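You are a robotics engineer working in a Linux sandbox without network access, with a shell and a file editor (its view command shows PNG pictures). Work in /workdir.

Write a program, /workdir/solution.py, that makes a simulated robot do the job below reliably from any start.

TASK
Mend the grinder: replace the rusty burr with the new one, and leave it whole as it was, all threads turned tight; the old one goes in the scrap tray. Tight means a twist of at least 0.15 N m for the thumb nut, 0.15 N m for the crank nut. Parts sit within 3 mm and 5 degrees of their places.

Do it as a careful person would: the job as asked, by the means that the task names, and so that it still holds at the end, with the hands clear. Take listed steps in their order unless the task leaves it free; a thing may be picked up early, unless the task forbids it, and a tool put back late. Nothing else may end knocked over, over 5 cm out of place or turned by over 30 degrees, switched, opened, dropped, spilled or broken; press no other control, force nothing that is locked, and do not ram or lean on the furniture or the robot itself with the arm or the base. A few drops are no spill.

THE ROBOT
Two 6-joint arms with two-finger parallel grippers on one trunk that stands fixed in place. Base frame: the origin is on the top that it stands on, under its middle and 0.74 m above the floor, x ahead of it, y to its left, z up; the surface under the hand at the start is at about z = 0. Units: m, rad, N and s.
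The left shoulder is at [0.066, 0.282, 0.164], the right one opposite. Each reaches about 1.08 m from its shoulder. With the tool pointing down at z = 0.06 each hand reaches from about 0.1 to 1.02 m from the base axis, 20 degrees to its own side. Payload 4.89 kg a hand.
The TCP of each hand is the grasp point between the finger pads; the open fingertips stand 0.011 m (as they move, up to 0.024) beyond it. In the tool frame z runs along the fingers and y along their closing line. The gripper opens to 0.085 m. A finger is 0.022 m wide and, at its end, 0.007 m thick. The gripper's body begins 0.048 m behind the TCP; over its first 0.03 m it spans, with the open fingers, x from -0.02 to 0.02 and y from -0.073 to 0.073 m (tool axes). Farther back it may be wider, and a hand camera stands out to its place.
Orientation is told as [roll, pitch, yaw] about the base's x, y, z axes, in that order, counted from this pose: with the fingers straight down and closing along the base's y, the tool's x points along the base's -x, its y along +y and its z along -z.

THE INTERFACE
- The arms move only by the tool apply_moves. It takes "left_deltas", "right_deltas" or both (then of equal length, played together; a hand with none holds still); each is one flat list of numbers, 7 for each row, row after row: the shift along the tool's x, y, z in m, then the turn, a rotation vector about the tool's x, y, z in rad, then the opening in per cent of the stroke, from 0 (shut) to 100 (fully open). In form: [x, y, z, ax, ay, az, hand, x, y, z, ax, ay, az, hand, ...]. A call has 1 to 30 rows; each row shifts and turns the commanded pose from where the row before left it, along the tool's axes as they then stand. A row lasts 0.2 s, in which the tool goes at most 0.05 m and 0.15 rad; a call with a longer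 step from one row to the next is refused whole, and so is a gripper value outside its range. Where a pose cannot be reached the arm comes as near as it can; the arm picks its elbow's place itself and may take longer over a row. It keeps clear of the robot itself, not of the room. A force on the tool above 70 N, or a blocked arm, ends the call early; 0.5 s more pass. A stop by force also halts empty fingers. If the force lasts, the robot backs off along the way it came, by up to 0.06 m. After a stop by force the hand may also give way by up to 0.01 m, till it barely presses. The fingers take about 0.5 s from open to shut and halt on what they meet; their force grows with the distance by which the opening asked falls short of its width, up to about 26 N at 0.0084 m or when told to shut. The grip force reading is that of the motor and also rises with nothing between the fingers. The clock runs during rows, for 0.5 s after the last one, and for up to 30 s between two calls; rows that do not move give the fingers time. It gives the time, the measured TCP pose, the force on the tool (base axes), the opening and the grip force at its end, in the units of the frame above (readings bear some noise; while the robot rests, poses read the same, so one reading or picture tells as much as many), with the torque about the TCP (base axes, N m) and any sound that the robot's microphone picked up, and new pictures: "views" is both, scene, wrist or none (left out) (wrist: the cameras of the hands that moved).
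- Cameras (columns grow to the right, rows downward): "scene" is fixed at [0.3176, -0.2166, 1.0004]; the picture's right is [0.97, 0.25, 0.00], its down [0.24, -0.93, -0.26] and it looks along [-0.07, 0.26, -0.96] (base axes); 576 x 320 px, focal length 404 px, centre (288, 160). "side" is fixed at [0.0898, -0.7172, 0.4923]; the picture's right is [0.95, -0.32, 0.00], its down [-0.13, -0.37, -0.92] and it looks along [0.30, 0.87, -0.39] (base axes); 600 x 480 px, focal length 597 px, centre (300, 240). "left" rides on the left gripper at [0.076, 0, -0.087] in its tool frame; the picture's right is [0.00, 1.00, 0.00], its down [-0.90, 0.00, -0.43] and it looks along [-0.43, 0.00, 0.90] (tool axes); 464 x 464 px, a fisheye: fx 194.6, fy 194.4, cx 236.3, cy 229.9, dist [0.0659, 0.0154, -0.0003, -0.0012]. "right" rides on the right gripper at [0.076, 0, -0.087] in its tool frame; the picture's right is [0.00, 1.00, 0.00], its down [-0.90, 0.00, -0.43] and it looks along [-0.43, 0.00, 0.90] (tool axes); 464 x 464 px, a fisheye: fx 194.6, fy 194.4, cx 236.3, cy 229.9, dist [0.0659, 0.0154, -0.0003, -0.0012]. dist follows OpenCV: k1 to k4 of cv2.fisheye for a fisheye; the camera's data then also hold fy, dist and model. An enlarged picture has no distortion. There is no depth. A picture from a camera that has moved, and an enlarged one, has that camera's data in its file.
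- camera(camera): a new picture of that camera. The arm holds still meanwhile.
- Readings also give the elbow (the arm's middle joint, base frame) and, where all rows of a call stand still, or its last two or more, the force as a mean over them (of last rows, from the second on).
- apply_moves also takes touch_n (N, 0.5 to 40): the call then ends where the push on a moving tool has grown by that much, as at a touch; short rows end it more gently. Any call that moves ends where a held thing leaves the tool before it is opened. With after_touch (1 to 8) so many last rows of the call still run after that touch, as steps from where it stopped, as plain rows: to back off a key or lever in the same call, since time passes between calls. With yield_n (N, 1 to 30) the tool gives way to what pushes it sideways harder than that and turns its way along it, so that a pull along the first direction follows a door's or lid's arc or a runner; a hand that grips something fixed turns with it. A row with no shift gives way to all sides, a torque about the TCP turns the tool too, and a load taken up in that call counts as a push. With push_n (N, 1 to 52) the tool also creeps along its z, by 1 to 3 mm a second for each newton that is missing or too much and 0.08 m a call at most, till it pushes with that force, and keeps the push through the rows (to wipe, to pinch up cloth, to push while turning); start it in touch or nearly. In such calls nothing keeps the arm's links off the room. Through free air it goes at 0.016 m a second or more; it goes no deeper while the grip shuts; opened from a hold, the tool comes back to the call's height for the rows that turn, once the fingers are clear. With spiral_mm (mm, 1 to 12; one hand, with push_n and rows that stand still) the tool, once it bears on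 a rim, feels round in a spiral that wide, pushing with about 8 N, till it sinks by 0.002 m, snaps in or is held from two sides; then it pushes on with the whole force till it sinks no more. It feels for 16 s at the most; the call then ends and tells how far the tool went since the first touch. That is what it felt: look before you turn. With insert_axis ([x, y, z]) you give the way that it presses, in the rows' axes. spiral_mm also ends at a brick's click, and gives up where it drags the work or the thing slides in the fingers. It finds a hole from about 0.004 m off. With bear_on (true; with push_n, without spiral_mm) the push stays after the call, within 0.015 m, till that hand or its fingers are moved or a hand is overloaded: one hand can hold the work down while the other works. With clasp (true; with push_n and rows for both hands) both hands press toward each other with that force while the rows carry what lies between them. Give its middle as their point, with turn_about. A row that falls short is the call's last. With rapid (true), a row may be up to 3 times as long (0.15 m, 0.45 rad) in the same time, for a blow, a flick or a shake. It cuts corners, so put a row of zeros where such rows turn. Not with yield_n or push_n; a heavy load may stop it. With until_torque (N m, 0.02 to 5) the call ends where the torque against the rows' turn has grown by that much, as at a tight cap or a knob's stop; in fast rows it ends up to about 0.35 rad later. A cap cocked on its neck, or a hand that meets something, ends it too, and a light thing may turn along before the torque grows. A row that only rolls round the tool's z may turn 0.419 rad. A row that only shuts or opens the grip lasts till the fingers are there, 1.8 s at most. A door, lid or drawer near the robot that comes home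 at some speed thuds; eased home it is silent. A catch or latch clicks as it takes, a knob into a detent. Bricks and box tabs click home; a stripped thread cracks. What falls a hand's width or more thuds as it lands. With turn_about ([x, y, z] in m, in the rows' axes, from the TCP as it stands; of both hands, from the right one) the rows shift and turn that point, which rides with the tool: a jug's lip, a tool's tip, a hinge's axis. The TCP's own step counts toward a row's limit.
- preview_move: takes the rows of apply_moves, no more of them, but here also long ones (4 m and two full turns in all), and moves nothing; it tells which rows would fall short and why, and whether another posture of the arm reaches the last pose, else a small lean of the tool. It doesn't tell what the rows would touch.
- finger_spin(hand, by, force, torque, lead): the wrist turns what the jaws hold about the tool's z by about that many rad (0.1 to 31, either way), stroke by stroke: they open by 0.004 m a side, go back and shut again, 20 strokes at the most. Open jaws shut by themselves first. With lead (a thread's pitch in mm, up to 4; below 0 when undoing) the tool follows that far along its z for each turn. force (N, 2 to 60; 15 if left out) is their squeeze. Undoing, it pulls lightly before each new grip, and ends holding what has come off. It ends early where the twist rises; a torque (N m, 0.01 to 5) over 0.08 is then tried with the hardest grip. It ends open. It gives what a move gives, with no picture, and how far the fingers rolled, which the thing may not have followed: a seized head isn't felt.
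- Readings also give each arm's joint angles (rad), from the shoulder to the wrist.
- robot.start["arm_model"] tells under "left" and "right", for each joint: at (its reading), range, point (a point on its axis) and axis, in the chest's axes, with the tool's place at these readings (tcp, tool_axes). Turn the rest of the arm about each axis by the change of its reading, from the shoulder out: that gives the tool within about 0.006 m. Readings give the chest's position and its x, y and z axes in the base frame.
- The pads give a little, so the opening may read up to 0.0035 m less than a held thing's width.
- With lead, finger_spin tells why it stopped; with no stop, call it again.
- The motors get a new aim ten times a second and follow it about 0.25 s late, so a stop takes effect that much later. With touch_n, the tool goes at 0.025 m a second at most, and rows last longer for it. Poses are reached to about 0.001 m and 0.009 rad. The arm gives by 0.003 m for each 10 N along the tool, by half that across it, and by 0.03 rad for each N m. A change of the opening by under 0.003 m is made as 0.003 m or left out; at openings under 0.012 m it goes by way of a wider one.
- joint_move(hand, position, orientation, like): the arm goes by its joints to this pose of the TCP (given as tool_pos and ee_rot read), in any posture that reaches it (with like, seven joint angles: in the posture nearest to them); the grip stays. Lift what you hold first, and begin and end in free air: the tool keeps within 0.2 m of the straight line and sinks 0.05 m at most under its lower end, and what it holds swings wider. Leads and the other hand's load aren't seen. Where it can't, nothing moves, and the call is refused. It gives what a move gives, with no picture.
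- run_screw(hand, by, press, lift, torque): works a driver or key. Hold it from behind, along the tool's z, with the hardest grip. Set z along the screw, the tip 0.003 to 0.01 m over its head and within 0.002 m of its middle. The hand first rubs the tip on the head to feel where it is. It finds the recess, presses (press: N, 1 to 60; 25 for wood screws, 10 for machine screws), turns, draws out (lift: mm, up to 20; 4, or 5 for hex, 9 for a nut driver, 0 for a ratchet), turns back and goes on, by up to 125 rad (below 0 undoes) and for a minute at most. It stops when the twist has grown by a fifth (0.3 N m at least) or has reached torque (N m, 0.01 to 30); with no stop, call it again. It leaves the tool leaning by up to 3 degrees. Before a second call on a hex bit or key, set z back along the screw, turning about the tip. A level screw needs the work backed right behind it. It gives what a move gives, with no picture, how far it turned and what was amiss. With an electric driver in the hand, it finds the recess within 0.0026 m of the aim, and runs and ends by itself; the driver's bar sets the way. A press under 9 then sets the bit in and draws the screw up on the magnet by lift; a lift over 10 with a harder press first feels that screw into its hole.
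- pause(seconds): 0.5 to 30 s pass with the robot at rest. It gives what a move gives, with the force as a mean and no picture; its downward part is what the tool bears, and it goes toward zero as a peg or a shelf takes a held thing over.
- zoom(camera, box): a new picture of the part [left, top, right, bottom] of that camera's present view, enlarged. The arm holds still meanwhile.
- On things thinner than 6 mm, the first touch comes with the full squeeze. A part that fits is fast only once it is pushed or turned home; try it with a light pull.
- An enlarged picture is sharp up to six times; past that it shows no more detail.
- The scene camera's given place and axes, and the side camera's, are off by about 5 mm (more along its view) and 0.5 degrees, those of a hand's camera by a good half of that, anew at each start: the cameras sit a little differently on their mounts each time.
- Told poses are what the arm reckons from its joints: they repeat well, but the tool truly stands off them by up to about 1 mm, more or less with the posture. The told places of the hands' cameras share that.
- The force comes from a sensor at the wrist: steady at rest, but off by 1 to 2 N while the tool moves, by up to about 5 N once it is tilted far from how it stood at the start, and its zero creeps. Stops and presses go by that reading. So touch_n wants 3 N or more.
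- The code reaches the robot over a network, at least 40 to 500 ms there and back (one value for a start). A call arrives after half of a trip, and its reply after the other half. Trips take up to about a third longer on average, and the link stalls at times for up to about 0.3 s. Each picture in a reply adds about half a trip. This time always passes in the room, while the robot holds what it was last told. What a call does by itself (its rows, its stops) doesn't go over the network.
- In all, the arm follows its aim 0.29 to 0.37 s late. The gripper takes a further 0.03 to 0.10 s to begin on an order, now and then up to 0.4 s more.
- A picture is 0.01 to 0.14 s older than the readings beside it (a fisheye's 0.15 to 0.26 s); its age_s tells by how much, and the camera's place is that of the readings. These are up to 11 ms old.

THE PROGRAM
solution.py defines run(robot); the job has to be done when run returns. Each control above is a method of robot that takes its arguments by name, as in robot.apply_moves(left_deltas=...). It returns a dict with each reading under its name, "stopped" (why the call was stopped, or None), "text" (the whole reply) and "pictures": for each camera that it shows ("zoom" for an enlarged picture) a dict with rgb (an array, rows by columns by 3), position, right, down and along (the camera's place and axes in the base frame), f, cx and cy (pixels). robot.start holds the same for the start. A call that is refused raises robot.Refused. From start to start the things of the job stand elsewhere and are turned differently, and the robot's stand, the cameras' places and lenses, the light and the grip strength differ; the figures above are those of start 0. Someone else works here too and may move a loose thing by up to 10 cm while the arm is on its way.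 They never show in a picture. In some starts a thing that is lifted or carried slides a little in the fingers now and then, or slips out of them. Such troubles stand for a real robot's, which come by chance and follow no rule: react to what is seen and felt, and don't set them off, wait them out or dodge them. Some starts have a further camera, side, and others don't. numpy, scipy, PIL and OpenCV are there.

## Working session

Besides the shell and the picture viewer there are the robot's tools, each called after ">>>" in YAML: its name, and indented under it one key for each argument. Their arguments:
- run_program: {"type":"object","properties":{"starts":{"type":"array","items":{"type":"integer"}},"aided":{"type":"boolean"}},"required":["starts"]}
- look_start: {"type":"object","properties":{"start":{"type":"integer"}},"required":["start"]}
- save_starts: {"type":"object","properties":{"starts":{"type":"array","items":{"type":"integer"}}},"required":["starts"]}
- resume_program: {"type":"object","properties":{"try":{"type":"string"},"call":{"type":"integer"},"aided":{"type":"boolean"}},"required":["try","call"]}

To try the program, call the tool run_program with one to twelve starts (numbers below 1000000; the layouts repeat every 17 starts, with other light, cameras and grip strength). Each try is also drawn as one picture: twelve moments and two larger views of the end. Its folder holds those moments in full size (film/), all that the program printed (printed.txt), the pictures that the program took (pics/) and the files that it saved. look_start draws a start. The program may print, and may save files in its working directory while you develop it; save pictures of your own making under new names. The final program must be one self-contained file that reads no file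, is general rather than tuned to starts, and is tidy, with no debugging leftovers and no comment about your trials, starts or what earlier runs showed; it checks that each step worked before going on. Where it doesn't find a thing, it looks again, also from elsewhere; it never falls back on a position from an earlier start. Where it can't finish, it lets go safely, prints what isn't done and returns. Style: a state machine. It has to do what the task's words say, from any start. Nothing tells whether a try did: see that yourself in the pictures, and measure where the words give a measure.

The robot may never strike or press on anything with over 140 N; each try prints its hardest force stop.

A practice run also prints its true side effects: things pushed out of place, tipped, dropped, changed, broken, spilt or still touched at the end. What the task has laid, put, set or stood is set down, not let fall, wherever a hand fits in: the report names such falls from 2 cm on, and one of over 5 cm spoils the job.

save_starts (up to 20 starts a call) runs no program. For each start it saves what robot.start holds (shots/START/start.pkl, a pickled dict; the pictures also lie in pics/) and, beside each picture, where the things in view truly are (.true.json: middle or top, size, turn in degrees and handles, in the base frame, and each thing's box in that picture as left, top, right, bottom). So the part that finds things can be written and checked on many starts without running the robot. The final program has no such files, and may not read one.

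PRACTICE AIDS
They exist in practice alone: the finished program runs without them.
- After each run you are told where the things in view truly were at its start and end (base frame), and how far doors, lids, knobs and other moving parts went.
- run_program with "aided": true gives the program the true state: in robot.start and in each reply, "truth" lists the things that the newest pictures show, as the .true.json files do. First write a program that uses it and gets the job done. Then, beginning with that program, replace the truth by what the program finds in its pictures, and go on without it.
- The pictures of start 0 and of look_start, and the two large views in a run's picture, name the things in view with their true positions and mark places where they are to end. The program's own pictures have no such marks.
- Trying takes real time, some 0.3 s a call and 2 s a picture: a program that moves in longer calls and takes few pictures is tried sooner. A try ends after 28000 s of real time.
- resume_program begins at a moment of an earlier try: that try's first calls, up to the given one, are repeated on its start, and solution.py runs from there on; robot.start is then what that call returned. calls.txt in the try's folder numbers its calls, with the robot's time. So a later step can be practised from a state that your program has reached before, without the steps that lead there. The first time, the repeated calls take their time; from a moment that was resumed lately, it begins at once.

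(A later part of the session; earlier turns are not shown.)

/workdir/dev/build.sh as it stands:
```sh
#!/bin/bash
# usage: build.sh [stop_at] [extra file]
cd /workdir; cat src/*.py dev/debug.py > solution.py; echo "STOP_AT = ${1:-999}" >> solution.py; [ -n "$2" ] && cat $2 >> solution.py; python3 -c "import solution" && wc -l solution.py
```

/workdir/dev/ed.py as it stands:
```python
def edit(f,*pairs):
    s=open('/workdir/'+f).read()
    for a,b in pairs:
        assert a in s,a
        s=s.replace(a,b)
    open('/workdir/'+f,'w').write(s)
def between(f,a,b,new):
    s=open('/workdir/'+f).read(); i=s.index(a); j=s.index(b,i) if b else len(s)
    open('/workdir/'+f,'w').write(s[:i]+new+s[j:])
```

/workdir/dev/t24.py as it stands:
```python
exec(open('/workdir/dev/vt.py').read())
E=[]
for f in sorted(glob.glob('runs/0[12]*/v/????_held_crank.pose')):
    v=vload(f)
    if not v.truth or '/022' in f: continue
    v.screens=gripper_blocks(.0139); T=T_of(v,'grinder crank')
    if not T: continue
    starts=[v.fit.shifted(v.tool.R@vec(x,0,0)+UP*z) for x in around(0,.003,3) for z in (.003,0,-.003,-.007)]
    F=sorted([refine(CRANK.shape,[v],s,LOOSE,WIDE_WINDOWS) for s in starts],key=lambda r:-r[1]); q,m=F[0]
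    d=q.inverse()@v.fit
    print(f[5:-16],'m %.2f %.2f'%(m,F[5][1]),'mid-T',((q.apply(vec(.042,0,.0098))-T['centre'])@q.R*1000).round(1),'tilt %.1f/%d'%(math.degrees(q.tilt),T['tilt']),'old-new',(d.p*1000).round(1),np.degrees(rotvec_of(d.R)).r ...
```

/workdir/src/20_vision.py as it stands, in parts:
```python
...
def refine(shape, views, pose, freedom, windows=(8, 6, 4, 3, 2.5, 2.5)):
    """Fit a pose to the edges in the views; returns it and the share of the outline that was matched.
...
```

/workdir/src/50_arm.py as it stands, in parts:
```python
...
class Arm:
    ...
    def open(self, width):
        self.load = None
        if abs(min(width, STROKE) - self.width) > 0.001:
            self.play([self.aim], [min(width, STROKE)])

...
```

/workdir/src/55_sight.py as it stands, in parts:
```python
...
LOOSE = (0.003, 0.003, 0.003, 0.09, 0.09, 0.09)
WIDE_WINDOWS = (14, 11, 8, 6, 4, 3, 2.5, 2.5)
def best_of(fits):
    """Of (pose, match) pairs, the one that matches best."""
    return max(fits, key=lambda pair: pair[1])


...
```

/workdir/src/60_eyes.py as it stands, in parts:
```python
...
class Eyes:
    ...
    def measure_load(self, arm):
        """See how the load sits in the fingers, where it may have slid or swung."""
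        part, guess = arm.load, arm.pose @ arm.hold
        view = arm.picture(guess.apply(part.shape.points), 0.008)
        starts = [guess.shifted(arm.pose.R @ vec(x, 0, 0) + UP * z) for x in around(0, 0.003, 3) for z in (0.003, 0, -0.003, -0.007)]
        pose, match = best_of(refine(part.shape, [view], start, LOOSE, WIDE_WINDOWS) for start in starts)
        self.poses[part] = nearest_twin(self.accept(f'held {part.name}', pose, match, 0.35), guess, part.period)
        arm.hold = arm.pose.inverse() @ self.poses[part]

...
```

```bash
cd /workdir; cat src/30_parts.py src/20_vision.py; cat dev/vt.py
```

```text
# ---------------------------------------------------------------- the things of the job

BOX_TOP, STUD_RADIUS, STUD_TOP = 0.088, 0.082, 0.106
THUMB_NUT_TOP, BURR_TOP, HUB_TOP, SPINDLE_TOP, CRANK_NUT_TOP = 0.108, 0.122, 0.197, 0.209, 0.2115
NUT_HEIGHT, BURR_HEIGHT, HUB_HEIGHT = 0.014, 0.030, 0.012
KNOB_RADIUS, HOPPER_RIM, TRAY_FLOOR, BOARD_TOP = 0.085, 0.158, 0.004, 0.01
PITCH, THREAD_TURNS = 0.001, 6.0


def beads(a, b, radius, count):
    """A row of spheres (x, y, z, radius) from a to b."""
    return np.column_stack([np.linspace(a, b, count), np.full(count, radius)])


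def tipped(*degrees):
    """Attitudes, each tipped by (about x, about y) from upright."""
    return [rotation(np.radians([x, y, 0])) for x, y in degrees]


@dataclass(frozen=True, eq=False)
class Thing:
    """What a thing looks like and the room it takes: spheres, and a block (middle, half sizes)."""
    name: str
    shape: object
    spheres: np.ndarray
    block: tuple = None


@dataclass(frozen=True, eq=False)
class Part(Thing):
    """A part of the grinder.

    width is what the fingers span at its usual grasp, period the turn after which it looks the same,
    handle (x, lower z, upper z, width) a round stretch to grip it by, and rests the ways it may lie.
    """
    width: float = 0.0
    period: float = 0.0
    handle: tuple = None
    rests: list = None

    @cached_property
    def middle(self):
        return (self.shape.points.min(0) + self.shape.points.max(0)) / 2

    @cached_property
    def size(self):
        return float(np.linalg.norm(self.shape.points - self.middle, axis=1).max())

    def foot(self, pose):
        """The height of its lowest point."""
        return pose.apply(self.shape.points)[:, 2].min()

    def lying(self, axes, point):
        """The pose with those axes in which the part lies on a level top, its middle over that point."""
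        pose = Pose(point - axes @ self.middle, axes)
        return pose.shifted(UP * (point[2] - self.foot(pose)))


def both_faces(outline, height):
    return outline + outline.placed(Pose(-UP * height, rotation(vec(math.pi, 0, 0))))


def nut(name, width):
    radius = width / 2
    shape = Shape([Turned((-NUT_HEIGHT, 0.007), (-0.009, 0.007)),
                   Turned((-0.009, radius - 0.001), (-0.008, radius), (-0.001, radius), (0, radius - 0.001))],
                  both_faces(ring(0.0033, count=16), NUT_HEIGHT))
    return Part(name, shape, vec(0, 0, -NUT_HEIGHT / 2, radius + 0.001)[None], width=width,
                handle=(0, -0.008, -0.001, width), rests=tipped((0, 0), (90, 0), (180, 0)))


def burr(name):
    shape = Shape([Turned((-BURR_HEIGHT, 0.01775), (-0.021, 0.01775), (0, 0.0118))],
                  both_faces(rectangle(0.01264, 0.01264, count=12, sign=1), BURR_HEIGHT), 0.003, 0.0004)
    return Part(name, shape, vec(0, 0, -0.019, 0.019)[None], width=0.036, period=TURN / 4,
                handle=(0, -0.029, -0.019, 0.036), rests=tipped((0, 0), (106, 0), (180, 0)))


NOTHING = np.zeros((0, 4))
DIAGONAL = Pose.upright([0, 0, 0], math.pi / 4)
LEAFLET_SLOPE = Pose(vec(0.082, 0, 0.125), rotation(vec(0, 0.468, 0)))
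SCREW_TIP = ring(0.003, -0.0008, 24, -1) + ring(0.0021, 0, 16)
CRANK_ARM = (line((0.015, -0.007, -0.003), (0.072, -0.007, -0.003), 14)
             + line((0.072, 0.007, -0.003), (0.015, 0.007, -0.003), 14))

BOX = Thing('box', rectangle(0.148, 0.148, BOX_TOP, count=10).placed(DIAGONAL),
            vec((STUD_RADIUS, 0, 0.1, 0.007), (-STUD_RADIUS, 0, 0.1, 0.007)),
            (DIAGONAL.shifted(UP * BOX_TOP / 2), vec(0.078, 0.078, BOX_TOP / 2)))
SPINDLE = Thing('spindle', rectangle(0.008, 0.008, HUB_TOP - SPINDLE_TOP) + ring(0.0021, count=16),
                beads((0, 0, -0.003), (0, 0, -0.09), 0.006, 9))
HOPPER = Part('hopper',
              Shape([Block((-0.0939, -0.0116, 0), (0.0939, 0.0116, 0.006)),
                     Turned((0, 0.0267), (0.037, 0.0267), (0.07, 0.0458)),
                     Block((-0.0463, -0.0051, 0.07), (0.0463, 0.0051, 0.074)), Turned((0.07, 0.0118), (0.09, 0.0118))],
                    ring(0.0423, 0.07, 60) + ring(0.00625, 0.088, 12), 0.004),
              np.vstack([beads((-0.085, 0, 0.006), (0.085, 0, 0.006), 0.012, 9),
                         vec((0, 0, 0.025, 0.028), (0, 0, 0.08, 0.014)),
                         np.column_stack([ring(0.033, 0.058, count=10).points, np.full(10, 0.016)])]),
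              width=0.0233, period=TURN / 2, handle=(0, 0.014, 0.034, 0.0534),
              rests=tipped((0, 0), (75, 0), (150, 0)))
CRANK = Part('crank',
             Shape([Turned((-HUB_HEIGHT, 0.012), (0, 0.012)), Block((0.005, -0.007, -0.0072), (0.0913, 0.007, -0.0021)),
                    Turned((-0.0021, 0.0071), (0.0014, 0.0106), (0.0295, 0.0106), (0.033, 0.0071), x=KNOB_RADIUS)],
                   both_faces(rectangle(0.0086, 0.0086, count=5, sign=1), HUB_HEIGHT), 0.003),
             np.vstack([vec(0, 0, -0.006, 0.013), beads((0.02, 0, -0.006), (0.07, 0, -0.006), 0.008, 5),
                        beads((KNOB_RADIUS, 0, 0.001), (KNOB_RADIUS, 0, 0.021), 0.012, 3)]),
             width=0.0139, period=TURN, handle=(KNOB_RADIUS, 0.01, 0.028, 0.0212),
             rests=tipped((0, 3), (91, 0), (-91, 0), (0, 160)))
CRANK_NUT = nut('crank nut', 0.027)
THUMB_NUTS = nut('first thumb nut', 0.0248), nut('second thumb nut', 0.0248)
NUTS = (CRANK_NUT, *THUMB_NUTS)
BURRS = OLD_BURR, NEW_BURR = burr('rusty burr'), burr('new burr')
TRAY = Thing('scrap tray', rectangle(0.13, 0.11, 0.025), NOTHING,
             (Pose.upright([0, 0, 0.0125]), vec(0.065, 0.055, 0.0125)))
BOARD = Thing('spares board', rectangle(0.12, 0.12, 0.01), beads((0, 0, 0.012), (0, 0, 0.022), 0.008, 3),
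              (Pose.upright([0, 0, 0.005]), vec(0.06, 0.06, 0.005)))
LEAFLET = Thing('leaflet',
                line((0, 0.21, 0.002), (0, -0.21, 0.002), 14, -1)
                + line((0, -0.21, 0), (0.067, -0.21, 0.132), 5, -1)
                + line((0.067, 0.21, 0.132), (0, 0.21, 0), 5, -1),
                beads((0.15, -0.15, 0), (0.15, 0.15, 0), 0.07, 4), (LEAFLET_SLOPE, vec(0.018, 0.21, 0.15)))
# ---------------------------------------------------------------- pictures and edge fitting

RED, GREY = vec(2.5, -5, 2.5), vec(-3, 0, 3)


class View:
    """A picture, with the camera's pose corrected by its measured mounting error.

    screens are what stands in the camera's way, as blocks in the axes of the tool.
    """

    def __init__(self, picture, correction=ORIGIN, tool=ORIGIN, screens=()):
        self.tool, self.screens = tool, screens
        axes = np.column_stack([picture['right'], picture['down'], picture['along']])
        self.told = Pose(np.array(picture['position'], float), Rotation.from_matrix(axes).as_matrix())
        self.pose = self.told @ correction
        self.focal = vec(picture['f'], picture.get('fy', picture['f']))
        self.centre = vec(picture['cx'], picture['cy']) - 0.5
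        self.dist = picture['dist'] if picture.get('model') == 'fisheye' else None
        self.rgb = np.asarray(picture['rgb'], np.float32)
        self.tones = cv2.GaussianBlur(np.log(self.rgb + 20), (0, 0), 1.0)

    def project(self, points):
        local = (np.asarray(points) - self.pose.p) @ self.pose.R
        return self.centre + self.focal * image_plane(local, self.dist)

    def inside(self, pixels, margin=3):
        height, width = self.rgb.shape[:2]
        u, v = pixels[..., 0], pixels[..., 1]
        framed = (u > margin) & (u < width - margin) & (v > margin) & (v < height - margin)
        return framed if self.dist is None else framed & (np.linalg.norm(pixels - self.centre, axis=-1) < 0.47 * width)

    def outline(self, shape, pose):
        """The edges of a shape at that pose that the camera can see, in the shape's axes."""
        outline = shape.seen_from(pose.inverse().apply(self.pose.p))
        points, eye = (self.tool.inverse() @ pose).apply(outline.points), self.tool.inverse().apply(self.pose.p)
        hidden = np.zeros(len(points), bool)
        for screen in self.screens:
            hidden |= screen.between(points, eye)
        return outline if hidden.mean() > 0.7 else outline.only(~hidden)

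    def table_tone(self):
        table, valid = self.top_down(self.tones, at_height(self.pose.p, 0) * [1, 0.7, 1], 0.0, 15, 0.015)
        return np.median(table[valid], axis=0)

    def coloured(self, colour, table_tone):
        """The same view, bright only where it stands out from the table's tone toward that colour."""
        view = copy.copy(self)
        view.tones = np.repeat(((self.tones - table_tone) @ colour > 1)[..., None], 3, -1).astype(np.float32)
        return view

    def top_down(self, image, centre, z, reach, cell):
        """The image laid onto the level plane at height z, indexed [x, y], and where it is valid."""
        steps = np.arange(-reach, reach + 1) * cell
        grid = np.stack(np.meshgrid(centre[0] + steps, centre[1] + steps, [z], indexing='ij'), -1)
        pixels = self.project(grid[:, :, 0])
        return sample(image, pixels), self.inside(pixels)


def image_plane(local, dist=None):
    """Points in a camera's axes, projected for a focal length of 1."""
    if dist is None:
        return local[..., :2] / np.maximum(local[..., 2:], 1e-3)
    off_axis = np.maximum(np.linalg.norm(local[..., :2], axis=-1, keepdims=True), 1e-9)
    angle = np.minimum(np.arctan2(off_axis, local[..., 2:]), 1.6)
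    bend = 1 + sum(k * angle ** (2 * i + 2) for i, k in enumerate(dist))
    return local[..., :2] * angle * bend / off_axis


def sample(image, pixels):
    return cv2.remap(image, pixels.astype(np.float32), None, cv2.INTER_LINEAR,
                     borderMode=cv2.BORDER_REPLICATE)


@dataclass(frozen=True)
class Outline:
    """Points on a thing's edges, each with the edge's direction.

    sign is +1 where the picture must grow brighter to the right of that direction
    (seen from above), -1 where darker, and 0 where either may be.
    """
    points: np.ndarray
    tangents: np.ndarray
    signs: np.ndarray
    roughness = 0.0

    def __add__(self, other):
        return Outline(np.vstack([self.points, other.points]), np.vstack([self.tangents, other.tangents]),
                       np.concatenate([self.signs, other.signs]))

    def placed(self, pose):
        return Outline(pose.apply(self.points), self.tangents @ pose.R.T, self.signs)

    def only(self, keep):
        return Outline(self.points[keep], self.tangents[keep], self.signs[keep])

    def seen_from(self, eye):
        return self


def ring(radius, z=0.0, count=32, sign=0, x=0.0):
    a = (np.arange(count) + 0.5) * TURN / count
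    return Outline(np.column_stack([x + radius * np.cos(a), radius * np.sin(a), np.full(count, z)]),
                   np.column_stack([-np.sin(a), np.cos(a), np.zeros(count)]), np.full(count, sign))


def line(a, b, count=8, sign=0):
    a, b = vec(*a), vec(*b)
    along = np.linspace(0.1, 0.9, count)[:, None]
    return Outline(a + along * (b - a), np.tile(unit(b - a), (count, 1)), np.full(count, sign))


def rectangle(length, width, z=0.0, count=8, sign=0):
    corners = [(i * length / 2, j * width / 2, z) for i, j in ((1, -1), (1, 1), (-1, 1), (-1, -1))]
    sides = [line(corners[i - 1], corners[i], count, sign) for i in range(4)]
    return sides[0] + sides[1] + sides[2] + sides[3]


def edge_strength(slope, sign):
    """How strong an edge is, from the slope of the three colours across it."""
    size = np.sqrt((slope ** 2).mean(-1))
    return np.where(sign == 0, size, np.maximum(sign * slope.mean(-1), 0))


def search(outline, view, centre, radius, yaws=(0.0,), cell=0.0005, count=1, layer=0.001):
    """The best places of an upright thing within radius of centre: a list of (pose, score)."""
    span = max(1, round(radius / cell))
    reach = span + int(np.hypot(*outline.points[:, :2].T).max() / cell) + 2
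    pixel = np.linalg.norm(view.project(centre + vec(cell, 0, 0)) - view.project(centre))
    tones = cv2.GaussianBlur(view.tones, (0, 0), max(0.6 * pixel, 0.3))
    heights = np.round(outline.points[:, 2] / layer) * layer
    directions = np.arange(24) * TURN / 24
    slopes, maps = {}, {}
    for z in set(heights):
        image, valid = view.top_down(tones, centre, centre[2] + z, reach, cell)
        slopes[z] = [slope * valid[..., None] for slope in np.gradient(image, axis=(0, 1))]

    def response(z, direction, sign):
        key = z, direction if sign else direction % 12, sign
        if key not in maps:
            (dx, dy), (c, s, _) = slopes[z], heading(directions[direction])
            across = edge_strength(s * dx - c * dy, sign)
            along = edge_strength(c * dx + s * dy, 0)
            maps[key] = (np.maximum(across - 0.5 * along, 0) / (across + 0.03)).astype(np.float32)
        return maps[key]

    scores = np.zeros((len(yaws), 2 * span + 1, 2 * span + 1), np.float32)
    for total, yaw in zip(scores, yaws):
        turned = outline.placed(Pose.upright([0, 0, 0], yaw))
        for point, tangent, sign, z in zip(turned.points, turned.tangents, turned.signs, heights):
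            i, j = np.round(point[:2] / cell).astype(int) + reach - span
            direction = round(bearing(tangent) / TURN * 24) % 24
            total += response(z, direction, sign)[i:i + 2 * span + 1, j:j + 2 * span + 1]
    best, best_yaw = scores.max(0) / len(heights), scores.argmax(0)
    found = []
    for _ in range(count):
        i, j = np.unravel_index(best.argmax(), best.shape)
        place = centre + vec(i - span, j - span, 0) * cell
        found.append((Pose.upright(place, yaws[best_yaw[i, j]]), float(best[i, j])))
        best[max(i - 12, 0):i + 13, max(j - 12, 0):j + 13] = 0
    return found


def nearest_edges(outline, view, window):
    """For each point of a placed outline: its normal in the picture, the edge found along it, a weight."""
    pixels = view.project(outline.points)
    along = view.project(outline.points + 1e-4 * outline.tangents) - pixels
    along /= np.maximum(np.linalg.norm(along, axis=1, keepdims=True), 1e-9)
    normals = np.column_stack([-along[:, 1], along[:, 0]])
    offsets = np.arange(-window - 1, window + 1.01, 0.5)
    profile = np.mean([sample(view.tones, (pixels + side * along)[:, None] + offsets[:, None] * normals[:, None])
                       for side in (-2, 0, 2)], axis=0)
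    strength = edge_strength(profile[:, 2:] - profile[:, :-2], outline.signs[:, None])
    before, here, after = strength[:, :-2], strength[:, 1:-1], strength[:, 2:]
    offsets = offsets[2:-2]
    merit = np.where((here >= before) & (here > after), here / (here + 0.05), 0)
    merit *= np.exp(-(offsets / window) ** 2)
    rows, peak = np.arange(len(pixels)), merit.argmax(1)
    before, here, after = before[rows, peak], here[rows, peak], after[rows, peak]
    shift = offsets[peak] + 0.25 * np.clip((after - before) / np.maximum(2 * here - before - after, 1e-6), -1, 1)
    weights = here ** 2 / (here ** 2 + 0.015 ** 2) * (merit[rows, peak] > 0) * view.inside(pixels)
    return normals, pixels + shift[:, None] * normals, weights


def refine(shape, views, pose, freedom, windows=(8, 6, 4, 3, 2.5, 2.5)):
    """Fit a pose to the edges in the views; returns it and the share of the outline that was matched.

    freedom says how far the pose is expected to be off: along, then about, its own three axes.
    """
    freedom = np.array(freedom, float)
    change = np.zeros(6)

    def moved(scaled):
        step = scaled * freedom
        return pose @ Pose(step[:3], rotation(step[3:]))

    def misfit(scaled, edges):
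        trial = moved(scaled)
        return np.concatenate([((view.project(trial.apply(outline.points)) - found) * normals).sum(1)
                               for view, outline, (normals, found, _) in zip(views, outlines, edges)])

    outlines = [view.outline(shape, pose) for view in views]
    tolerance = max(1.2, shape.roughness * views[0].focal.mean() / np.linalg.norm(views[0].pose.p - pose.p))
    for window in np.maximum(windows, round(4 * tolerance) / 2):
        edges = [nearest_edges(outline.placed(moved(change)), view, window) for view, outline in zip(views, outlines)]
        weights = np.concatenate([weight for _, _, weight in edges])
        errors = misfit(change, edges)
        slopes = np.column_stack([(misfit(change + 0.01 * d, edges) - errors) / 0.01 for d in np.eye(6)])
        step = np.zeros(6)
        for _ in range(4):
            trust = 0.25 * weights / (1 + ((errors + slopes @ step) / (0.3 * window)) ** 2)
            step = -np.linalg.solve(slopes.T @ (trust[:, None] * slopes) + np.eye(6),
                                    slopes.T @ (trust * errors) + change)
        change = change + step
    return moved(change), float(np.mean(weights * (np.abs(misfit(change, edges)) < tolerance)))
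import pickle,glob,sys,json,os
for f in sorted(glob.glob('/workdir/src/*.py')): exec(compile(open(f).read(),f,'exec'))
from PIL import Image, ImageDraw
np.set_printoptions(precision=4,suppress=True,linewidth=160)
def load(f,corr=ORIGIN):
    pic,L=pickle.load(open(f,'rb')); v=View(pic,corr); v.L=L; v.pic=pic; return v
def draw(view,outs,scale=1,gain=1.5,label=''):
    im=np.clip(view.rgb*gain,0,255).astype(np.uint8); im=cv2.resize(im,None,fx=scale,fy=scale,interpolation=cv2.INTER_CUBIC)
    for o,col in zip(outs,[(0,255,0),(0,255,255),(255,0,255),(255,255,0)]*5):
        P=o.points if hasattr(o,'points') else np.atleast_2d(o)
        for u,v in (view.project(P)+0.5)*scale-0.5:
            if abs(u)<5000 and abs(v)<5000: cv2.circle(im,(int(u*16),int(v*16)),16,col,-1,cv2.LINE_AA,4)
    cv2.putText(im,label,(3,14),0,0.5,(255,255,0)); return im
def tile(ims,cols,out='/workdir/tmp/a.png',size=None):
    if size: ims=[cv2.resize(i,(size,int(size*i.shape[0]/i.shape[1])),interpolation=cv2.INTER_AREA) for i in ims]
    h=max(i.shape[0] for i in ims); w=max(i.shape[1] for i in ims); W=np.zeros((h*((len(ims)+cols-1)//cols),w*min(cols,len(ims)),3),np.uint8)
    for k,i in enumerate(ims): W[(k//cols)*h:(k//cols)*h+i.shape[0],(k%cols)*w:(k%cols)*w+i.shape[1]]=i
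    Image.fromarray(W).save(out)
def truth0(s):
    T={}
    for f in glob.glob(f'/workdir/shots/{s%17}/pics/*.true.json'):
        for t in json.load(open(f))['things']: T.setdefault(t['name'],t)
    return T
def plan(v,pose,z,x0,x1,y0,y1,ppm=4,gain=1.6,tick=5):
    """plan view in pose's frame (mm), x to the right, y up, with tick grid"""
    xs=np.arange(x0*ppm,x1*ppm)/ppm/1000; ys=np.arange(y1*ppm,y0*ppm,-1)/ppm/1000
    P=np.stack(np.broadcast_arrays(xs[None],ys[:,None],z),-1)
    im=np.clip(sample(v.rgb,v.project(pose.apply(P)))*gain,0,255).astype(np.uint8).copy()
    for x in range(-1000,1000,tick):
        for y in range(-1000,1000,tick):
            if x0<x<x1 and y0<y<y1: cv2.circle(im,((x-x0)*ppm,(y1-y)*ppm),1 if x and y else 2,(0,255,0) if x%(2*tick)==0 and y%(2*tick)==0 else (0,120,255),-1)
    return im
def vload(f):
    """f = runs/x/v/NNNN_name.pose or NNNN.pkl"""
    d=pickle.load(open(os.path.join(os.path.dirname(f),os.path.basename(f)[:4]+'.pkl'),'rb'))
    v=View(d['pic'],Pose(*d['corr'])); v.tool=Pose(*d['tool']); v.truth=d['truth']; v.tone=d['tone']; v.side=d['side']; v.f=f
    if f.endswith('.pose'): v.fit=Pose(*pickle.load(open(f,'rb')))
    return v
def T_of(v,name,near=None):
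    T=[t for t in v.truth if t['name']==name and 'centre' in t]
    if near is not None: T.sort(key=lambda t: flat_distance(t['centre'],near))
    return T[0] if T else None
def bundle(make,x0,sx,items,windows=(6,4,3,2.5,2)):
    """make(x,view,pose)->outline; items=[(view,pose,freedom)]"""
    x0=np.array(x0,float); sx=np.array(sx,float); n=len(x0); u=np.zeros(n+6*len(items))
    def pl(u,k):
        v,p,fr=items[k]; s=u[n+6*k:n+6*k+6]*fr; q=p@Pose(s[:3],rotation(s[3:])); return make(x0+u[:n]*sx,v,p).placed(q),q
    for w in windows:
        E=[nearest_edges(pl(u,k)[0],items[k][0],w) for k in range(len(items))]
        def res(u):
            r=np.concatenate([((items[k][0].project(pl(u,k)[0].points)-E[k][1])*E[k][0]).sum(1) for k in range(len(items))]); return r
        W=np.concatenate([e[2] for e in E]); r=res(u); J=np.column_stack([(res(u+.01*d)-r)/.01 for d in np.eye(len(u))]); s=np.zeros(len(u))
        for _ in range(5):
            t=.25*W/(1+((r+J@s)/(.3*w))**2); H=J.T@(t[:,None]*J)+np.eye(len(u)); s=-np.linalg.solve(H,J.T@(t*r)+u)
        u=u+s
    print('x mm',((x0+u[:n]*sx)*1000).round(2),'\nsd  ',(np.sqrt(np.diag(np.linalg.inv(H)))[:n]*sx*1000).round(2),'match %.2f'%np.mean(W*(abs(res(u))<1.2)))
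    return x0+u[:n]*sx,[pl(u,k) for k in range(len(items))]
```

```bash
cd /workdir; (OMP_NUM_THREADS=1 python3 dev/dry.py 0,1,2,3,4,5,6,7,8 > tmp/dryA.txt 2>&1 &  OMP_NUM_THREADS=1 python3 dev/dry.py 9,10,11,12,13,14,15,16 > tmp/dryB.txt 2>&1; wait); cut -c1-220 tmp/dryA.txt tmp/dryB.txt | tail -40; OMP_NUM_THREADS=1 python3 dev/t24.py
```

```text
  calls 909 rows 4168 troubles 0 4s [('l', 'f', np.float64(0.85)), ('r', 'f', np.float64(1.24)), ('l', 's', np.float64(1.24))]
start 4
The grinder is mended.
  calls 903 rows 4005 troubles 0 5s [('l', 'f', np.float64(0.46)), ('r', 'f', np.float64(1.24)), ('l', 's', np.float64(1.24)), ('r', 's', 0.0)]
start 5
The grinder is mended.
  calls 905 rows 4042 troubles 0 5s [('l', 'f', np.float64(0.62)), ('r', 'f', np.float64(1.24)), ('l', 's', np.float64(1.24))]
start 6
The grinder is mended.
  calls 902 rows 3938 troubles 0 5s [('l', 'f', np.float64(1.01)), ('r', 'f', np.float64(1.24)), ('l', 's', np.float64(1.24))]
start 7
The grinder is mended.
  calls 907 rows 4087 troubles 0 5s [('l', 'f', np.float64(0.54)), ('r', 'f', np.float64(1.24)), ('l', 's', np.float64(1.24))]
start 8
The grinder is mended.
  calls 1441 rows 4236 troubles 0 8s [('l', 'f', np.float64(1.24)), ('l', 's', np.float64(0.31)), ('r', 's', np.float64(0.31))]
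start 9
The grinder is mended.
  calls 909 rows 4165 troubles 0 6s [('l', 'f', np.float64(0.7)), ('r', 'f', np.float64(1.24)), ('l', 's', np.float64(1.24))]
start 10
The grinder is mended.
  calls 905 rows 4052 troubles 0 6s [('l', 'f', np.float64(0.46)), ('r', 'f', np.float64(1.24)), ('l', 's', np.float64(1.24))]
start 11
The grinder is mended.
  calls 901 rows 3957 troubles 0 5s [('l', 'f', np.float64(1.24)), ('l', 's', np.float64(1.24))]
start 12
The grinder is mended.
  calls 905 rows 4025 troubles 0 6s [('l', 'f', np.float64(0.54)), ('r', 'f', np.float64(1.24)), ('l', 's', np.float64(1.24))]
start 13
The grinder is mended.
  calls 898 rows 3857 troubles 0 4s [('l', 'f', np.float64(1.24)), ('l', 's', np.float64(1.24))]
start 14
The grinder is mended.
  calls 903 rows 4013 troubles 0 6s [('l', 'f', np.float64(0.54)), ('r', 'f', np.float64(1.24)), ('l', 's', np.float64(1.24)), ('r', 's', 0.0)]
start 15
The grinder is mended.
  calls 905 rows 4039 troubles 0 6s [('l', 'f', np.float64(0.39)), ('r', 'f', np.float64(1.24)), ('l', 's', np.float64(1.24))]
start 16
The grinder is mended.
  calls 903 rows 3987 troubles 0 5s [('l', 'f', np.float64(0.46)), ('r', 'f', np.float64(1.24)), ('l', 's', np.float64(1.24))]
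013_start2/v/0168 m 0.75 0.70 mid-T [ 0.4  0.2 -2.2] tilt 2.0/1 old-new [-0.2 -0.   0.3] [-0.4 -1.5 -0.1]
014_start13/v/0172 m 0.68 0.64 mid-T [ 1.4 -0.1 -3.9] tilt 1.8/2 old-new [-0.5  0.   1. ] [-0.6 -1.5  0.2]
014_start2/v/0173 m 0.72 0.65 mid-T [ 0.5 -0.3 -1.4] tilt 0.3/0 old-new [-0.2  0.   0.4] [-0.9  0.1 -0. ]
014_start7/v/0174 m 0.78 0.75 mid-T [-0.4  0.7 -1.6] tilt 0.4/0 old-new [-0.3  0.   0.6] [ 0.2  0.6 -0.1]
017_start11/v/0166 m 0.67 0.65 mid-T [ 0.5  1.3 -0.3] tilt 1.1/1 old-new [ 0.1  0.  -0.1] [-0.1  0.1 -1. ]
017_start11/v/0207 m 0.75 0.72 mid-T [ 0.6  0.3 -1.7] tilt 2.6/1 old-new [-0.2  0.   0.7] [ 1.   0.1 -0.1]
017_start3/v/0175 m 0.73 0.70 mid-T [-0.1  0.7 -1.4] tilt 1.5/1 old-new [-0.3  0.   0.4] [-0.2 -1.9 -0.2]
017_start3/v/0211 m 0.79 0.77 mid-T [-0.   0.2 -1.3] tilt 3.1/2 old-new [-0.1 -0.   0.1] [ 0.3 -0.8 -0. ]
017_start6/v/0160 m 0.71 0.66 mid-T [ 0.2 -0.9 -1.3] tilt 2.0/2 old-new [-0.2  0.   0.5] [-0.1 -0.4  1.8]
017_start6/v/0201 m 0.78 0.77 mid-T [ 0.3  0.1 -0.4] tilt 1.5/0 old-new [ 0.1 -0.  -0.2] [-0.8 -0.2  0.1]
017_start8/v/0168 m 0.82 0.79 mid-T [-0.3  0.2 -1.6] tilt 0.7/1 old-new [ 0.1 -0.  -0.1] [-0.4  0.7 -0.2]
017_start8/v/0209 m 0.82 0.77 mid-T [ 0.2  0.5 -1.5] tilt 0.4/0 old-new [ 0. -0. -0.] [-0.2  1.  -0.1]
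020_start10/v/0165 m 0.76 0.74 mid-T [ 0.5 -0.6 -1.8] tilt 1.3/1 old-new [-0.4  0.   1. ] [-1.3 -0.3 -0.1]
020_start12/v/0167 m 0.81 0.80 mid-T [ 1.1  0.1 -0.9] tilt 4.4/6 old-new [-0.3  0.1  0.6] [ 0.  -0.2 -0.2]
020_start13/v/0168 m 0.71 0.68 mid-T [ 2.  -1.5 -6.2] tilt 2.5/2 old-new [-1.3  0.2  3.8] [-1.  -0.1 -0.2]
020_start13/v/1007 m 0.72 0.63 mid-T [-0.1 -0.3 -2. ] tilt 3.2/2 old-new [-0.4  0.   0.8] [ 1.7  1.5 -0.1]
020_start16/v/0169 m 0.77 0.74 mid-T [ 1.3  0.5 -1.2] tilt 1.1/0 old-new [-0.4 -0.1  0.7] [ 0.  -0.9 -0. ]
020_start16/v/1162 m 0.85 0.83 mid-T [ 0.8 -0.  -0.1] tilt 0.9/1 old-new [-0.1 -0.   0.4] [0.5 0.7 0. ]
020_start2/v/0173 m 0.75 0.66 mid-T [-0.4  0.5 -1.1] tilt 0.4/1 old-new [-0.  -0.   0.1] [-0.   0.7 -0. ]
020_start3/v/0175 m 0.76 0.75 mid-T [-0.1  1.2  0.1] tilt 1.5/1 old-new [-0.  -0.   0.1] [ 0.8  0.3 -0. ]
020_start6/v/0174 m 0.76 0.72 mid-T [ 0.7  0.5 -2.7] tilt 1.0/0 old-new [-0.3 -0.   0.4] [-0.  -1.5  0.2]
020_start7/v/0165 m 0.72 0.62 mid-T [-0.5  0.1 -0.6] tilt 1.0/1 old-new [-0.3  0.   0.7] [ 1.2  1.8 -0.1]
```

```bash
cd /workdir; grep -c mended tmp/dryA.txt tmp/dryB.txt; grep -h troubles tmp/dry?.txt | awk '{print $6}' | sort | uniq -c; cat dev/t13.py; grep -n "held" runs/022_start*/log.txt | cut -c1-200; grep -n "held" runs/020_start12/log.txt | cut -c1-200
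```

```text
tmp/dryA.txt:9
tmp/dryB.txt:8
     17 0
exec(open('/workdir/dev/vt.py').read())
import time
P={'crank':(CRANK,'grinder crank'),'hopper':(HOPPER,'grinder hopper'),'crank_nut':(CRANK_NUT,'crank nut'),'first_thumb_nut':(THUMB_NUTS[0],'thumb nut'),'second_thumb_nut':(THUMB_NUTS[0],'thumb nut'),'new_burr':(NEW_BURR,'burr'),'rusty_burr':(OLD_BURR,'rusty burr')}
MID={CRANK:vec(.042,0,.0098)}
def err(part,name,v,p):
    m=p.apply(MID.get(part,part.middle)); T=T_of(v,name,m)
    return np.r_[(m-T['centre'])*1000@v.tool.R, math.degrees(p.tilt)-T['tilt']] if T else None
ims=[]
for key,(part,name) in P.items():
    E=[]
    for f in sorted(glob.glob(f'runs/0[12]*/v/????_held_{key}.pose')):
        v=vload(f)
        if not v.truth: continue
        t=time.time(); v.screens=gripper_blocks(part.width)
        fits=[refine(part.shape,[v],v.fit.shifted(v.tool.R@vec(x,0,z)),(.002,.002,.003,.08,.08,.08),(12,9,6,4,3,2.5,2.5)) for x in ((0,) if part is not HOPPER else (-.006,-.003,0,.003,.006)) for z in (-.004,0,.004)]
        q,m=max(fits,key=lambda r:r[1]); a,b=err(part,name,v,v.fit),err(part,name,v,q)
        if part in (CRANK,HOPPER,NEW_BURR) and len(E)<4 or '020_start12' in f and part is HOPPER: ims.append(draw(v,[v.outline(part.shape,q).placed(q)],gain=1.4))
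        if a is not None: E.append(np.r_[a,b,m,np.degrees(np.linalg.norm(rotvec_of(q.R@v.fit.R.T)))])
    E=np.array(E); print(key,len(E),'t %.2f'%(time.time()-t)); print('  med',np.median(E,0).round(2)); print('  sd ',E.std(0).round(2),' min m %.2f'%E[:,8].min())
tile(ims[1:4]+ims[6:12]+ims[-1:],5,size=320)
runs/022_start10/log.txt:23:[167 320s] held crank nut m=0.78 [299.9 199.4  25.4] yaw 60.0 tilt 0.7 d=[0.4 0.3 0.5] | T [0.3, 0.199, 0.026] 47.0 1
runs/022_start10/log.txt:30:[206 372s] held crank m=0.42 [475.4 148.   38.4] yaw -82.0 tilt 2.6 d=[ 1.3 -3.2 -4. ] | T [0.475, 0.151, 0.042] -82.0 1
runs/022_start10/log.txt:37:[310 555s] held first thumb nut m=0.77 [225.  173.9  25. ] yaw 88.9 tilt 1.0 d=[-0.5 -1.1  0.1] | T [0.225, 0.173, 0.025] 126.0 0
runs/022_start10/log.txt:45:[420 751s] held second thumb nut m=0.72 [ 275.4 -125.5   25.6] yaw -0.4 tilt 0.9 d=[ 1.4 -0.3  0.8] | T [0.275, -0.126, 0.026] 28.0 1
runs/022_start10/log.txt:52:[458 810s] held hopper m=0.83 [149.8 125.7  63.5] yaw 103.5 tilt 0.3 d=[ 0.2  0.4 -0.2] | T [0.15, 0.125, 0.063] -77.0 0
runs/022_start10/log.txt:60:[504 877s] held rusty burr m=0.96 [ 390.4 -195.    49.6] yaw 0.7 tilt 0.2 d=[-0.4 -0.5  1.3] | T [0.391, -0.195, 0.049] 1.0 0
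runs/022_start10/log.txt:80:[588 1006s] held new burr m=0.83 [330.3  37.1 246.6] yaw 130.1 tilt 0.8 d=[-2.3 -2.   1. ] | T [0.33, 0.037, 0.247] 40.0 1
runs/022_start10/log.txt:88:[632 1072s] held hopper m=0.79 [329.3  38.1 276.7] yaw 133.5 tilt 0.4 d=[0.5 0.6 0.2] | T [0.329, 0.037, 0.276] -47.0 0
runs/022_start10/log.txt:96:[671 1132s] held first thumb nut m=0.77 [272.8  96.9 134.9] yaw 73.7 tilt 0.3 d=[0.1 0.4 0.3] | T [0.273, 0.097, 0.135] 111.0 0
runs/022_start10/log.txt:114:[870 1413s] held second thumb nut m=0.81 [383.1 -20.5 134.7] yaw 133.2 tilt 0.7 d=[-0.4 -0.  -0.1] | T [0.383, -0.021, 0.135] 161.0 0
runs/022_start10/log.txt:130:[1061 1694s] held crank m=0.47 [350.4   2.6 252.7] yaw -52.9 tilt 2.6 d=[ 0.2 -0.9 -1.6] | T [0.35, 0.002, 0.254] -53.0 1
runs/022_start10/log.txt:133:[1072 1707s] held crank m=0.54 [351.4   3.1 216.1] yaw -52.6 tilt 0.6 d=[ 0.7 -0.4 -1.7] | T [0.35, 0.003, 0.218] -52.0 2
runs/022_start10/log.txt:142:[1102 1738s] held crank m=0.54 [351.2   4.4 218.2] yaw -52.8 tilt 1.1 d=[-0.7  0.7  2.2] | T [0.351, 0.004, 0.219] -53.0 2
runs/022_start10/log.txt:151:[1134 1771s] held crank m=0.53 [352.2   2.5 216.1] yaw -53.0 tilt 0.9 d=[ 0.7 -0.8 -1.6] | T [0.351, 0.003, 0.218] -53.0 2
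runs/022_start10/log.txt:160:[1171 1809s] held crank m=0.55 [353.7   2.8 214.7] yaw -52.7 tilt 1.6 d=[-0.2 -0.4 -0.8] | T [0.352, 0.004, 0.219] -53.0 2
runs/022_start10/log.txt:169:[1209 1848s] held crank m=0.54 [349.5   2.9 217.3] yaw -52.7 tilt 1.7 d=[0.1 0.1 1.1] | T [0.349, 0.003, 0.219] -53.0 2
runs/022_start10/log.txt:174:[1223 1868s] held crank m=0.47 [422.8 175.3  37.6] yaw -172.0 tilt 3.2 d=[-0.8 -0.9 -1.5] | T [0.425, 0.175, 0.041] -172.0 2
runs/022_start10/log.txt:226:[1381 2142s] held crank m=0.51 [347.7  -3.4 244.7] yaw -61.0 tilt 4.4 d=[ 1.6 -2.5 -4.6] | T [0.346, 0.0, 0.254] -61.0 1
runs/022_start10/log.txt:229:[1392 2153s] held crank m=0.45 [346.   -0.7 230.6] yaw -60.5 tilt 3.5 d=[ 0.9 -1.5  0.5] | T [0.343, 0.005, 0.236] -60.0 5
runs/022_start10/log.txt:238:[1425 2187s] held crank m=0.51 [345.3   2.3 225.9] yaw -60.3 tilt 3.6 d=[-1.   1.4  0.5] | T [0.344, 0.006, 0.234] -60.0 3
runs/022_start10/log.txt:247:[1457 2220s] held crank m=0.48 [343.5   2.1 230.7] yaw -60.4 tilt 1.8 d=[-1.4  2.3  3.7] | T [0.343, 0.004, 0.236] -60.0 6
runs/022_start10/log.txt:256:[1495 2261s] held crank m=0.50 [346.8   1.  211.5] yaw -60.2 tilt 0.3 d=[ 0.2 -0.4  1.4] | T [0.346, 0.004, 0.217] -59.0 7
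runs/022_start10/log.txt:265:[1533 2300s] held crank m=0.50 [343.3  -0.3 219.4] yaw -60.3 tilt 0.2 d=[-0.3  1.1  1.5] | T [0.344, 0.001, 0.223] -60.0 7
runs/022_start10/log.txt:270:[1546 2315s] held crank m=0.52 [475.   20.8  36.4] yaw -90.3 tilt 1.6 d=[ 0.  -2.4 -2. ] | T [0.476, 0.025, 0.044] -89.0 7
runs/022_start8/log.txt:20:[132 273s] held crank nut m=0.80 [324.4 176.3  24.6] yaw 0.5 tilt 0.6 d=[-0.3  0.   0.1] | T [0.325, 0.176, 0.025] -27.0 0
runs/022_start8/log.txt:27:[171 326s] held crank m=0.49 [348.8 -30.   32.2] yaw -95.7 tilt 4.8 d=[-0.4 -3.5 -5.6] | T [0.349, -0.026, 0.041] -95.0 1
runs/022_start8/log.txt:34:[280 517s] held first thumb nut m=0.71 [374.3  99.6  24.9] yaw 89.6 tilt 0.6 d=[0.5 0.  0.6] | T [0.374, 0.099, 0.025] -180.0 0
runs/022_start8/log.txt:42:[581 953s] held second thumb nut m=0.75 [324.4 248.8  25. ] yaw -0.4 tilt 0.6 d=[-1.  -1.7 -0.5] | T [0.324, 0.249, 0.025] 90.0 0
runs/022_start8/log.txt:49:[619 1009s] held hopper m=0.82 [400.9 223.6  63.2] yaw 112.0 tilt 0.1 d=[ 0.5 -0.2  0.2] | T [0.401, 0.224, 0.063] 112.0 0
runs/022_start8/log.txt:57:[665 1080s] held rusty burr m=0.93 [ 261.5 -160.7   49.5] yaw -88.3 tilt 0.1 d=[-0.1 -0.7  1.8] | T [0.261, -0.161, 0.049] -88.0 0
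35:[136 248s] held crank nut m=0.92 [348.6 225.2  47.1] yaw 0.1 tilt 0.7 d=[ 0.1 -0.3 -0.2] | T [0.348, 0.225, 0.04] -12.0 0
40:[167 290s] held crank m=0.73 [374.1 149.9  40.9] yaw -51.4 tilt 4.2 d=[-0.2 -0.6 -0.9] | T [0.4, 0.117, 0.048] -51.0 6
47:[275 473s] held first thumb nut m=0.94 [198.8 -50.   40.4] yaw 116.3 tilt 0.7 d=[-1.5  0.4  1.5] | T [0.199, -0.05, 0.032] 12.0 0
54:[384 667s] held second thumb nut m=0.92 [377.5  50.6  36.8] yaw -12.2 tilt 1.9 d=[ 2.8  1.  -2. ] | T [0.376, 0.05, 0.027] 68.0 0
60:[425 727s] held hopper m=0.66 [ 249.6 -224.1   29.8] yaw 123.3 tilt 0.5 d=[-0.5  0.2 -0.2] | T [0.249, -0.224, 0.074] -57.0 0
66:[465 789s] held rusty burr m=0.61 [331.3 -91.3  62.5] yaw -22.5 tilt 2.3 d=[-0.7 -0.  -2.4] | T [0.332, -0.091, 0.05] -23.0 0
75:[514 853s] held new burr m=0.69 [211.2 128.8 260.1] yaw 41.2 tilt 2.1 d=[ 0.2  0.7 -3.2] | T [0.211, 0.129, 0.247] -49.0 1
84:[563 923s] held hopper m=0.47 [205.4 133.4 234.7] yaw 152.5 tilt 1.6 d=[-5.2  5.   1.4] | T [0.21, 0.129, 0.273] -28.0 0
```

```bash
cd /workdir; for d in runs/020_* runs/021_* runs/022_*; do a=$(ls -tr --time-style=+%H:%M -l $d/v | sed -n 2p | awk '{print $6}'); b=$(ls -t --time-style=+%H:%M -l $d/v | sed -n 2p | awk '{print $6}'); echo $d $a $b $(tail -1 $d/trace.txt | cut -d' ' -f1); done; nproc; uptime
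python3 - <<'E'
exec(open('dev/ed.py').read())
edit('src/60_eyes.py',("""        pose, match = best_of(refine(part.shape, [view], start, LOOSE, WIDE_WINDOWS) for start in starts)
""","""        pose, match = max((refine(part.shape, [view], start, LOOSE, WIDE_WINDOWS) for start in starts),
                          key=lambda found: found[1] - 12 * math.dist(found[0].p, guess.p))
"""))
E
dev/build.sh
```

```text
runs/020_start10 22:47 23:07 488
runs/020_start12 22:47 23:08 688
runs/020_start13 22:47 23:38 1157
runs/020_start16 22:47 23:48 1304
runs/020_start2 22:47 23:05 445
runs/020_start3 22:47 22:55 287
runs/020_start6 22:47 22:58 383
runs/020_start7 22:47 22:54 266
runs/021_start10 00:45 01:03 634
runs/021_start8 00:45 00:51 249
runs/022_start10 01:24 02:24 1560
runs/022_start8 01:24 01:58 875
2
 02:40:06 up 15:56,  0 users,  load average: 0.54, 0.26, 0.09
2226 solution.py
```

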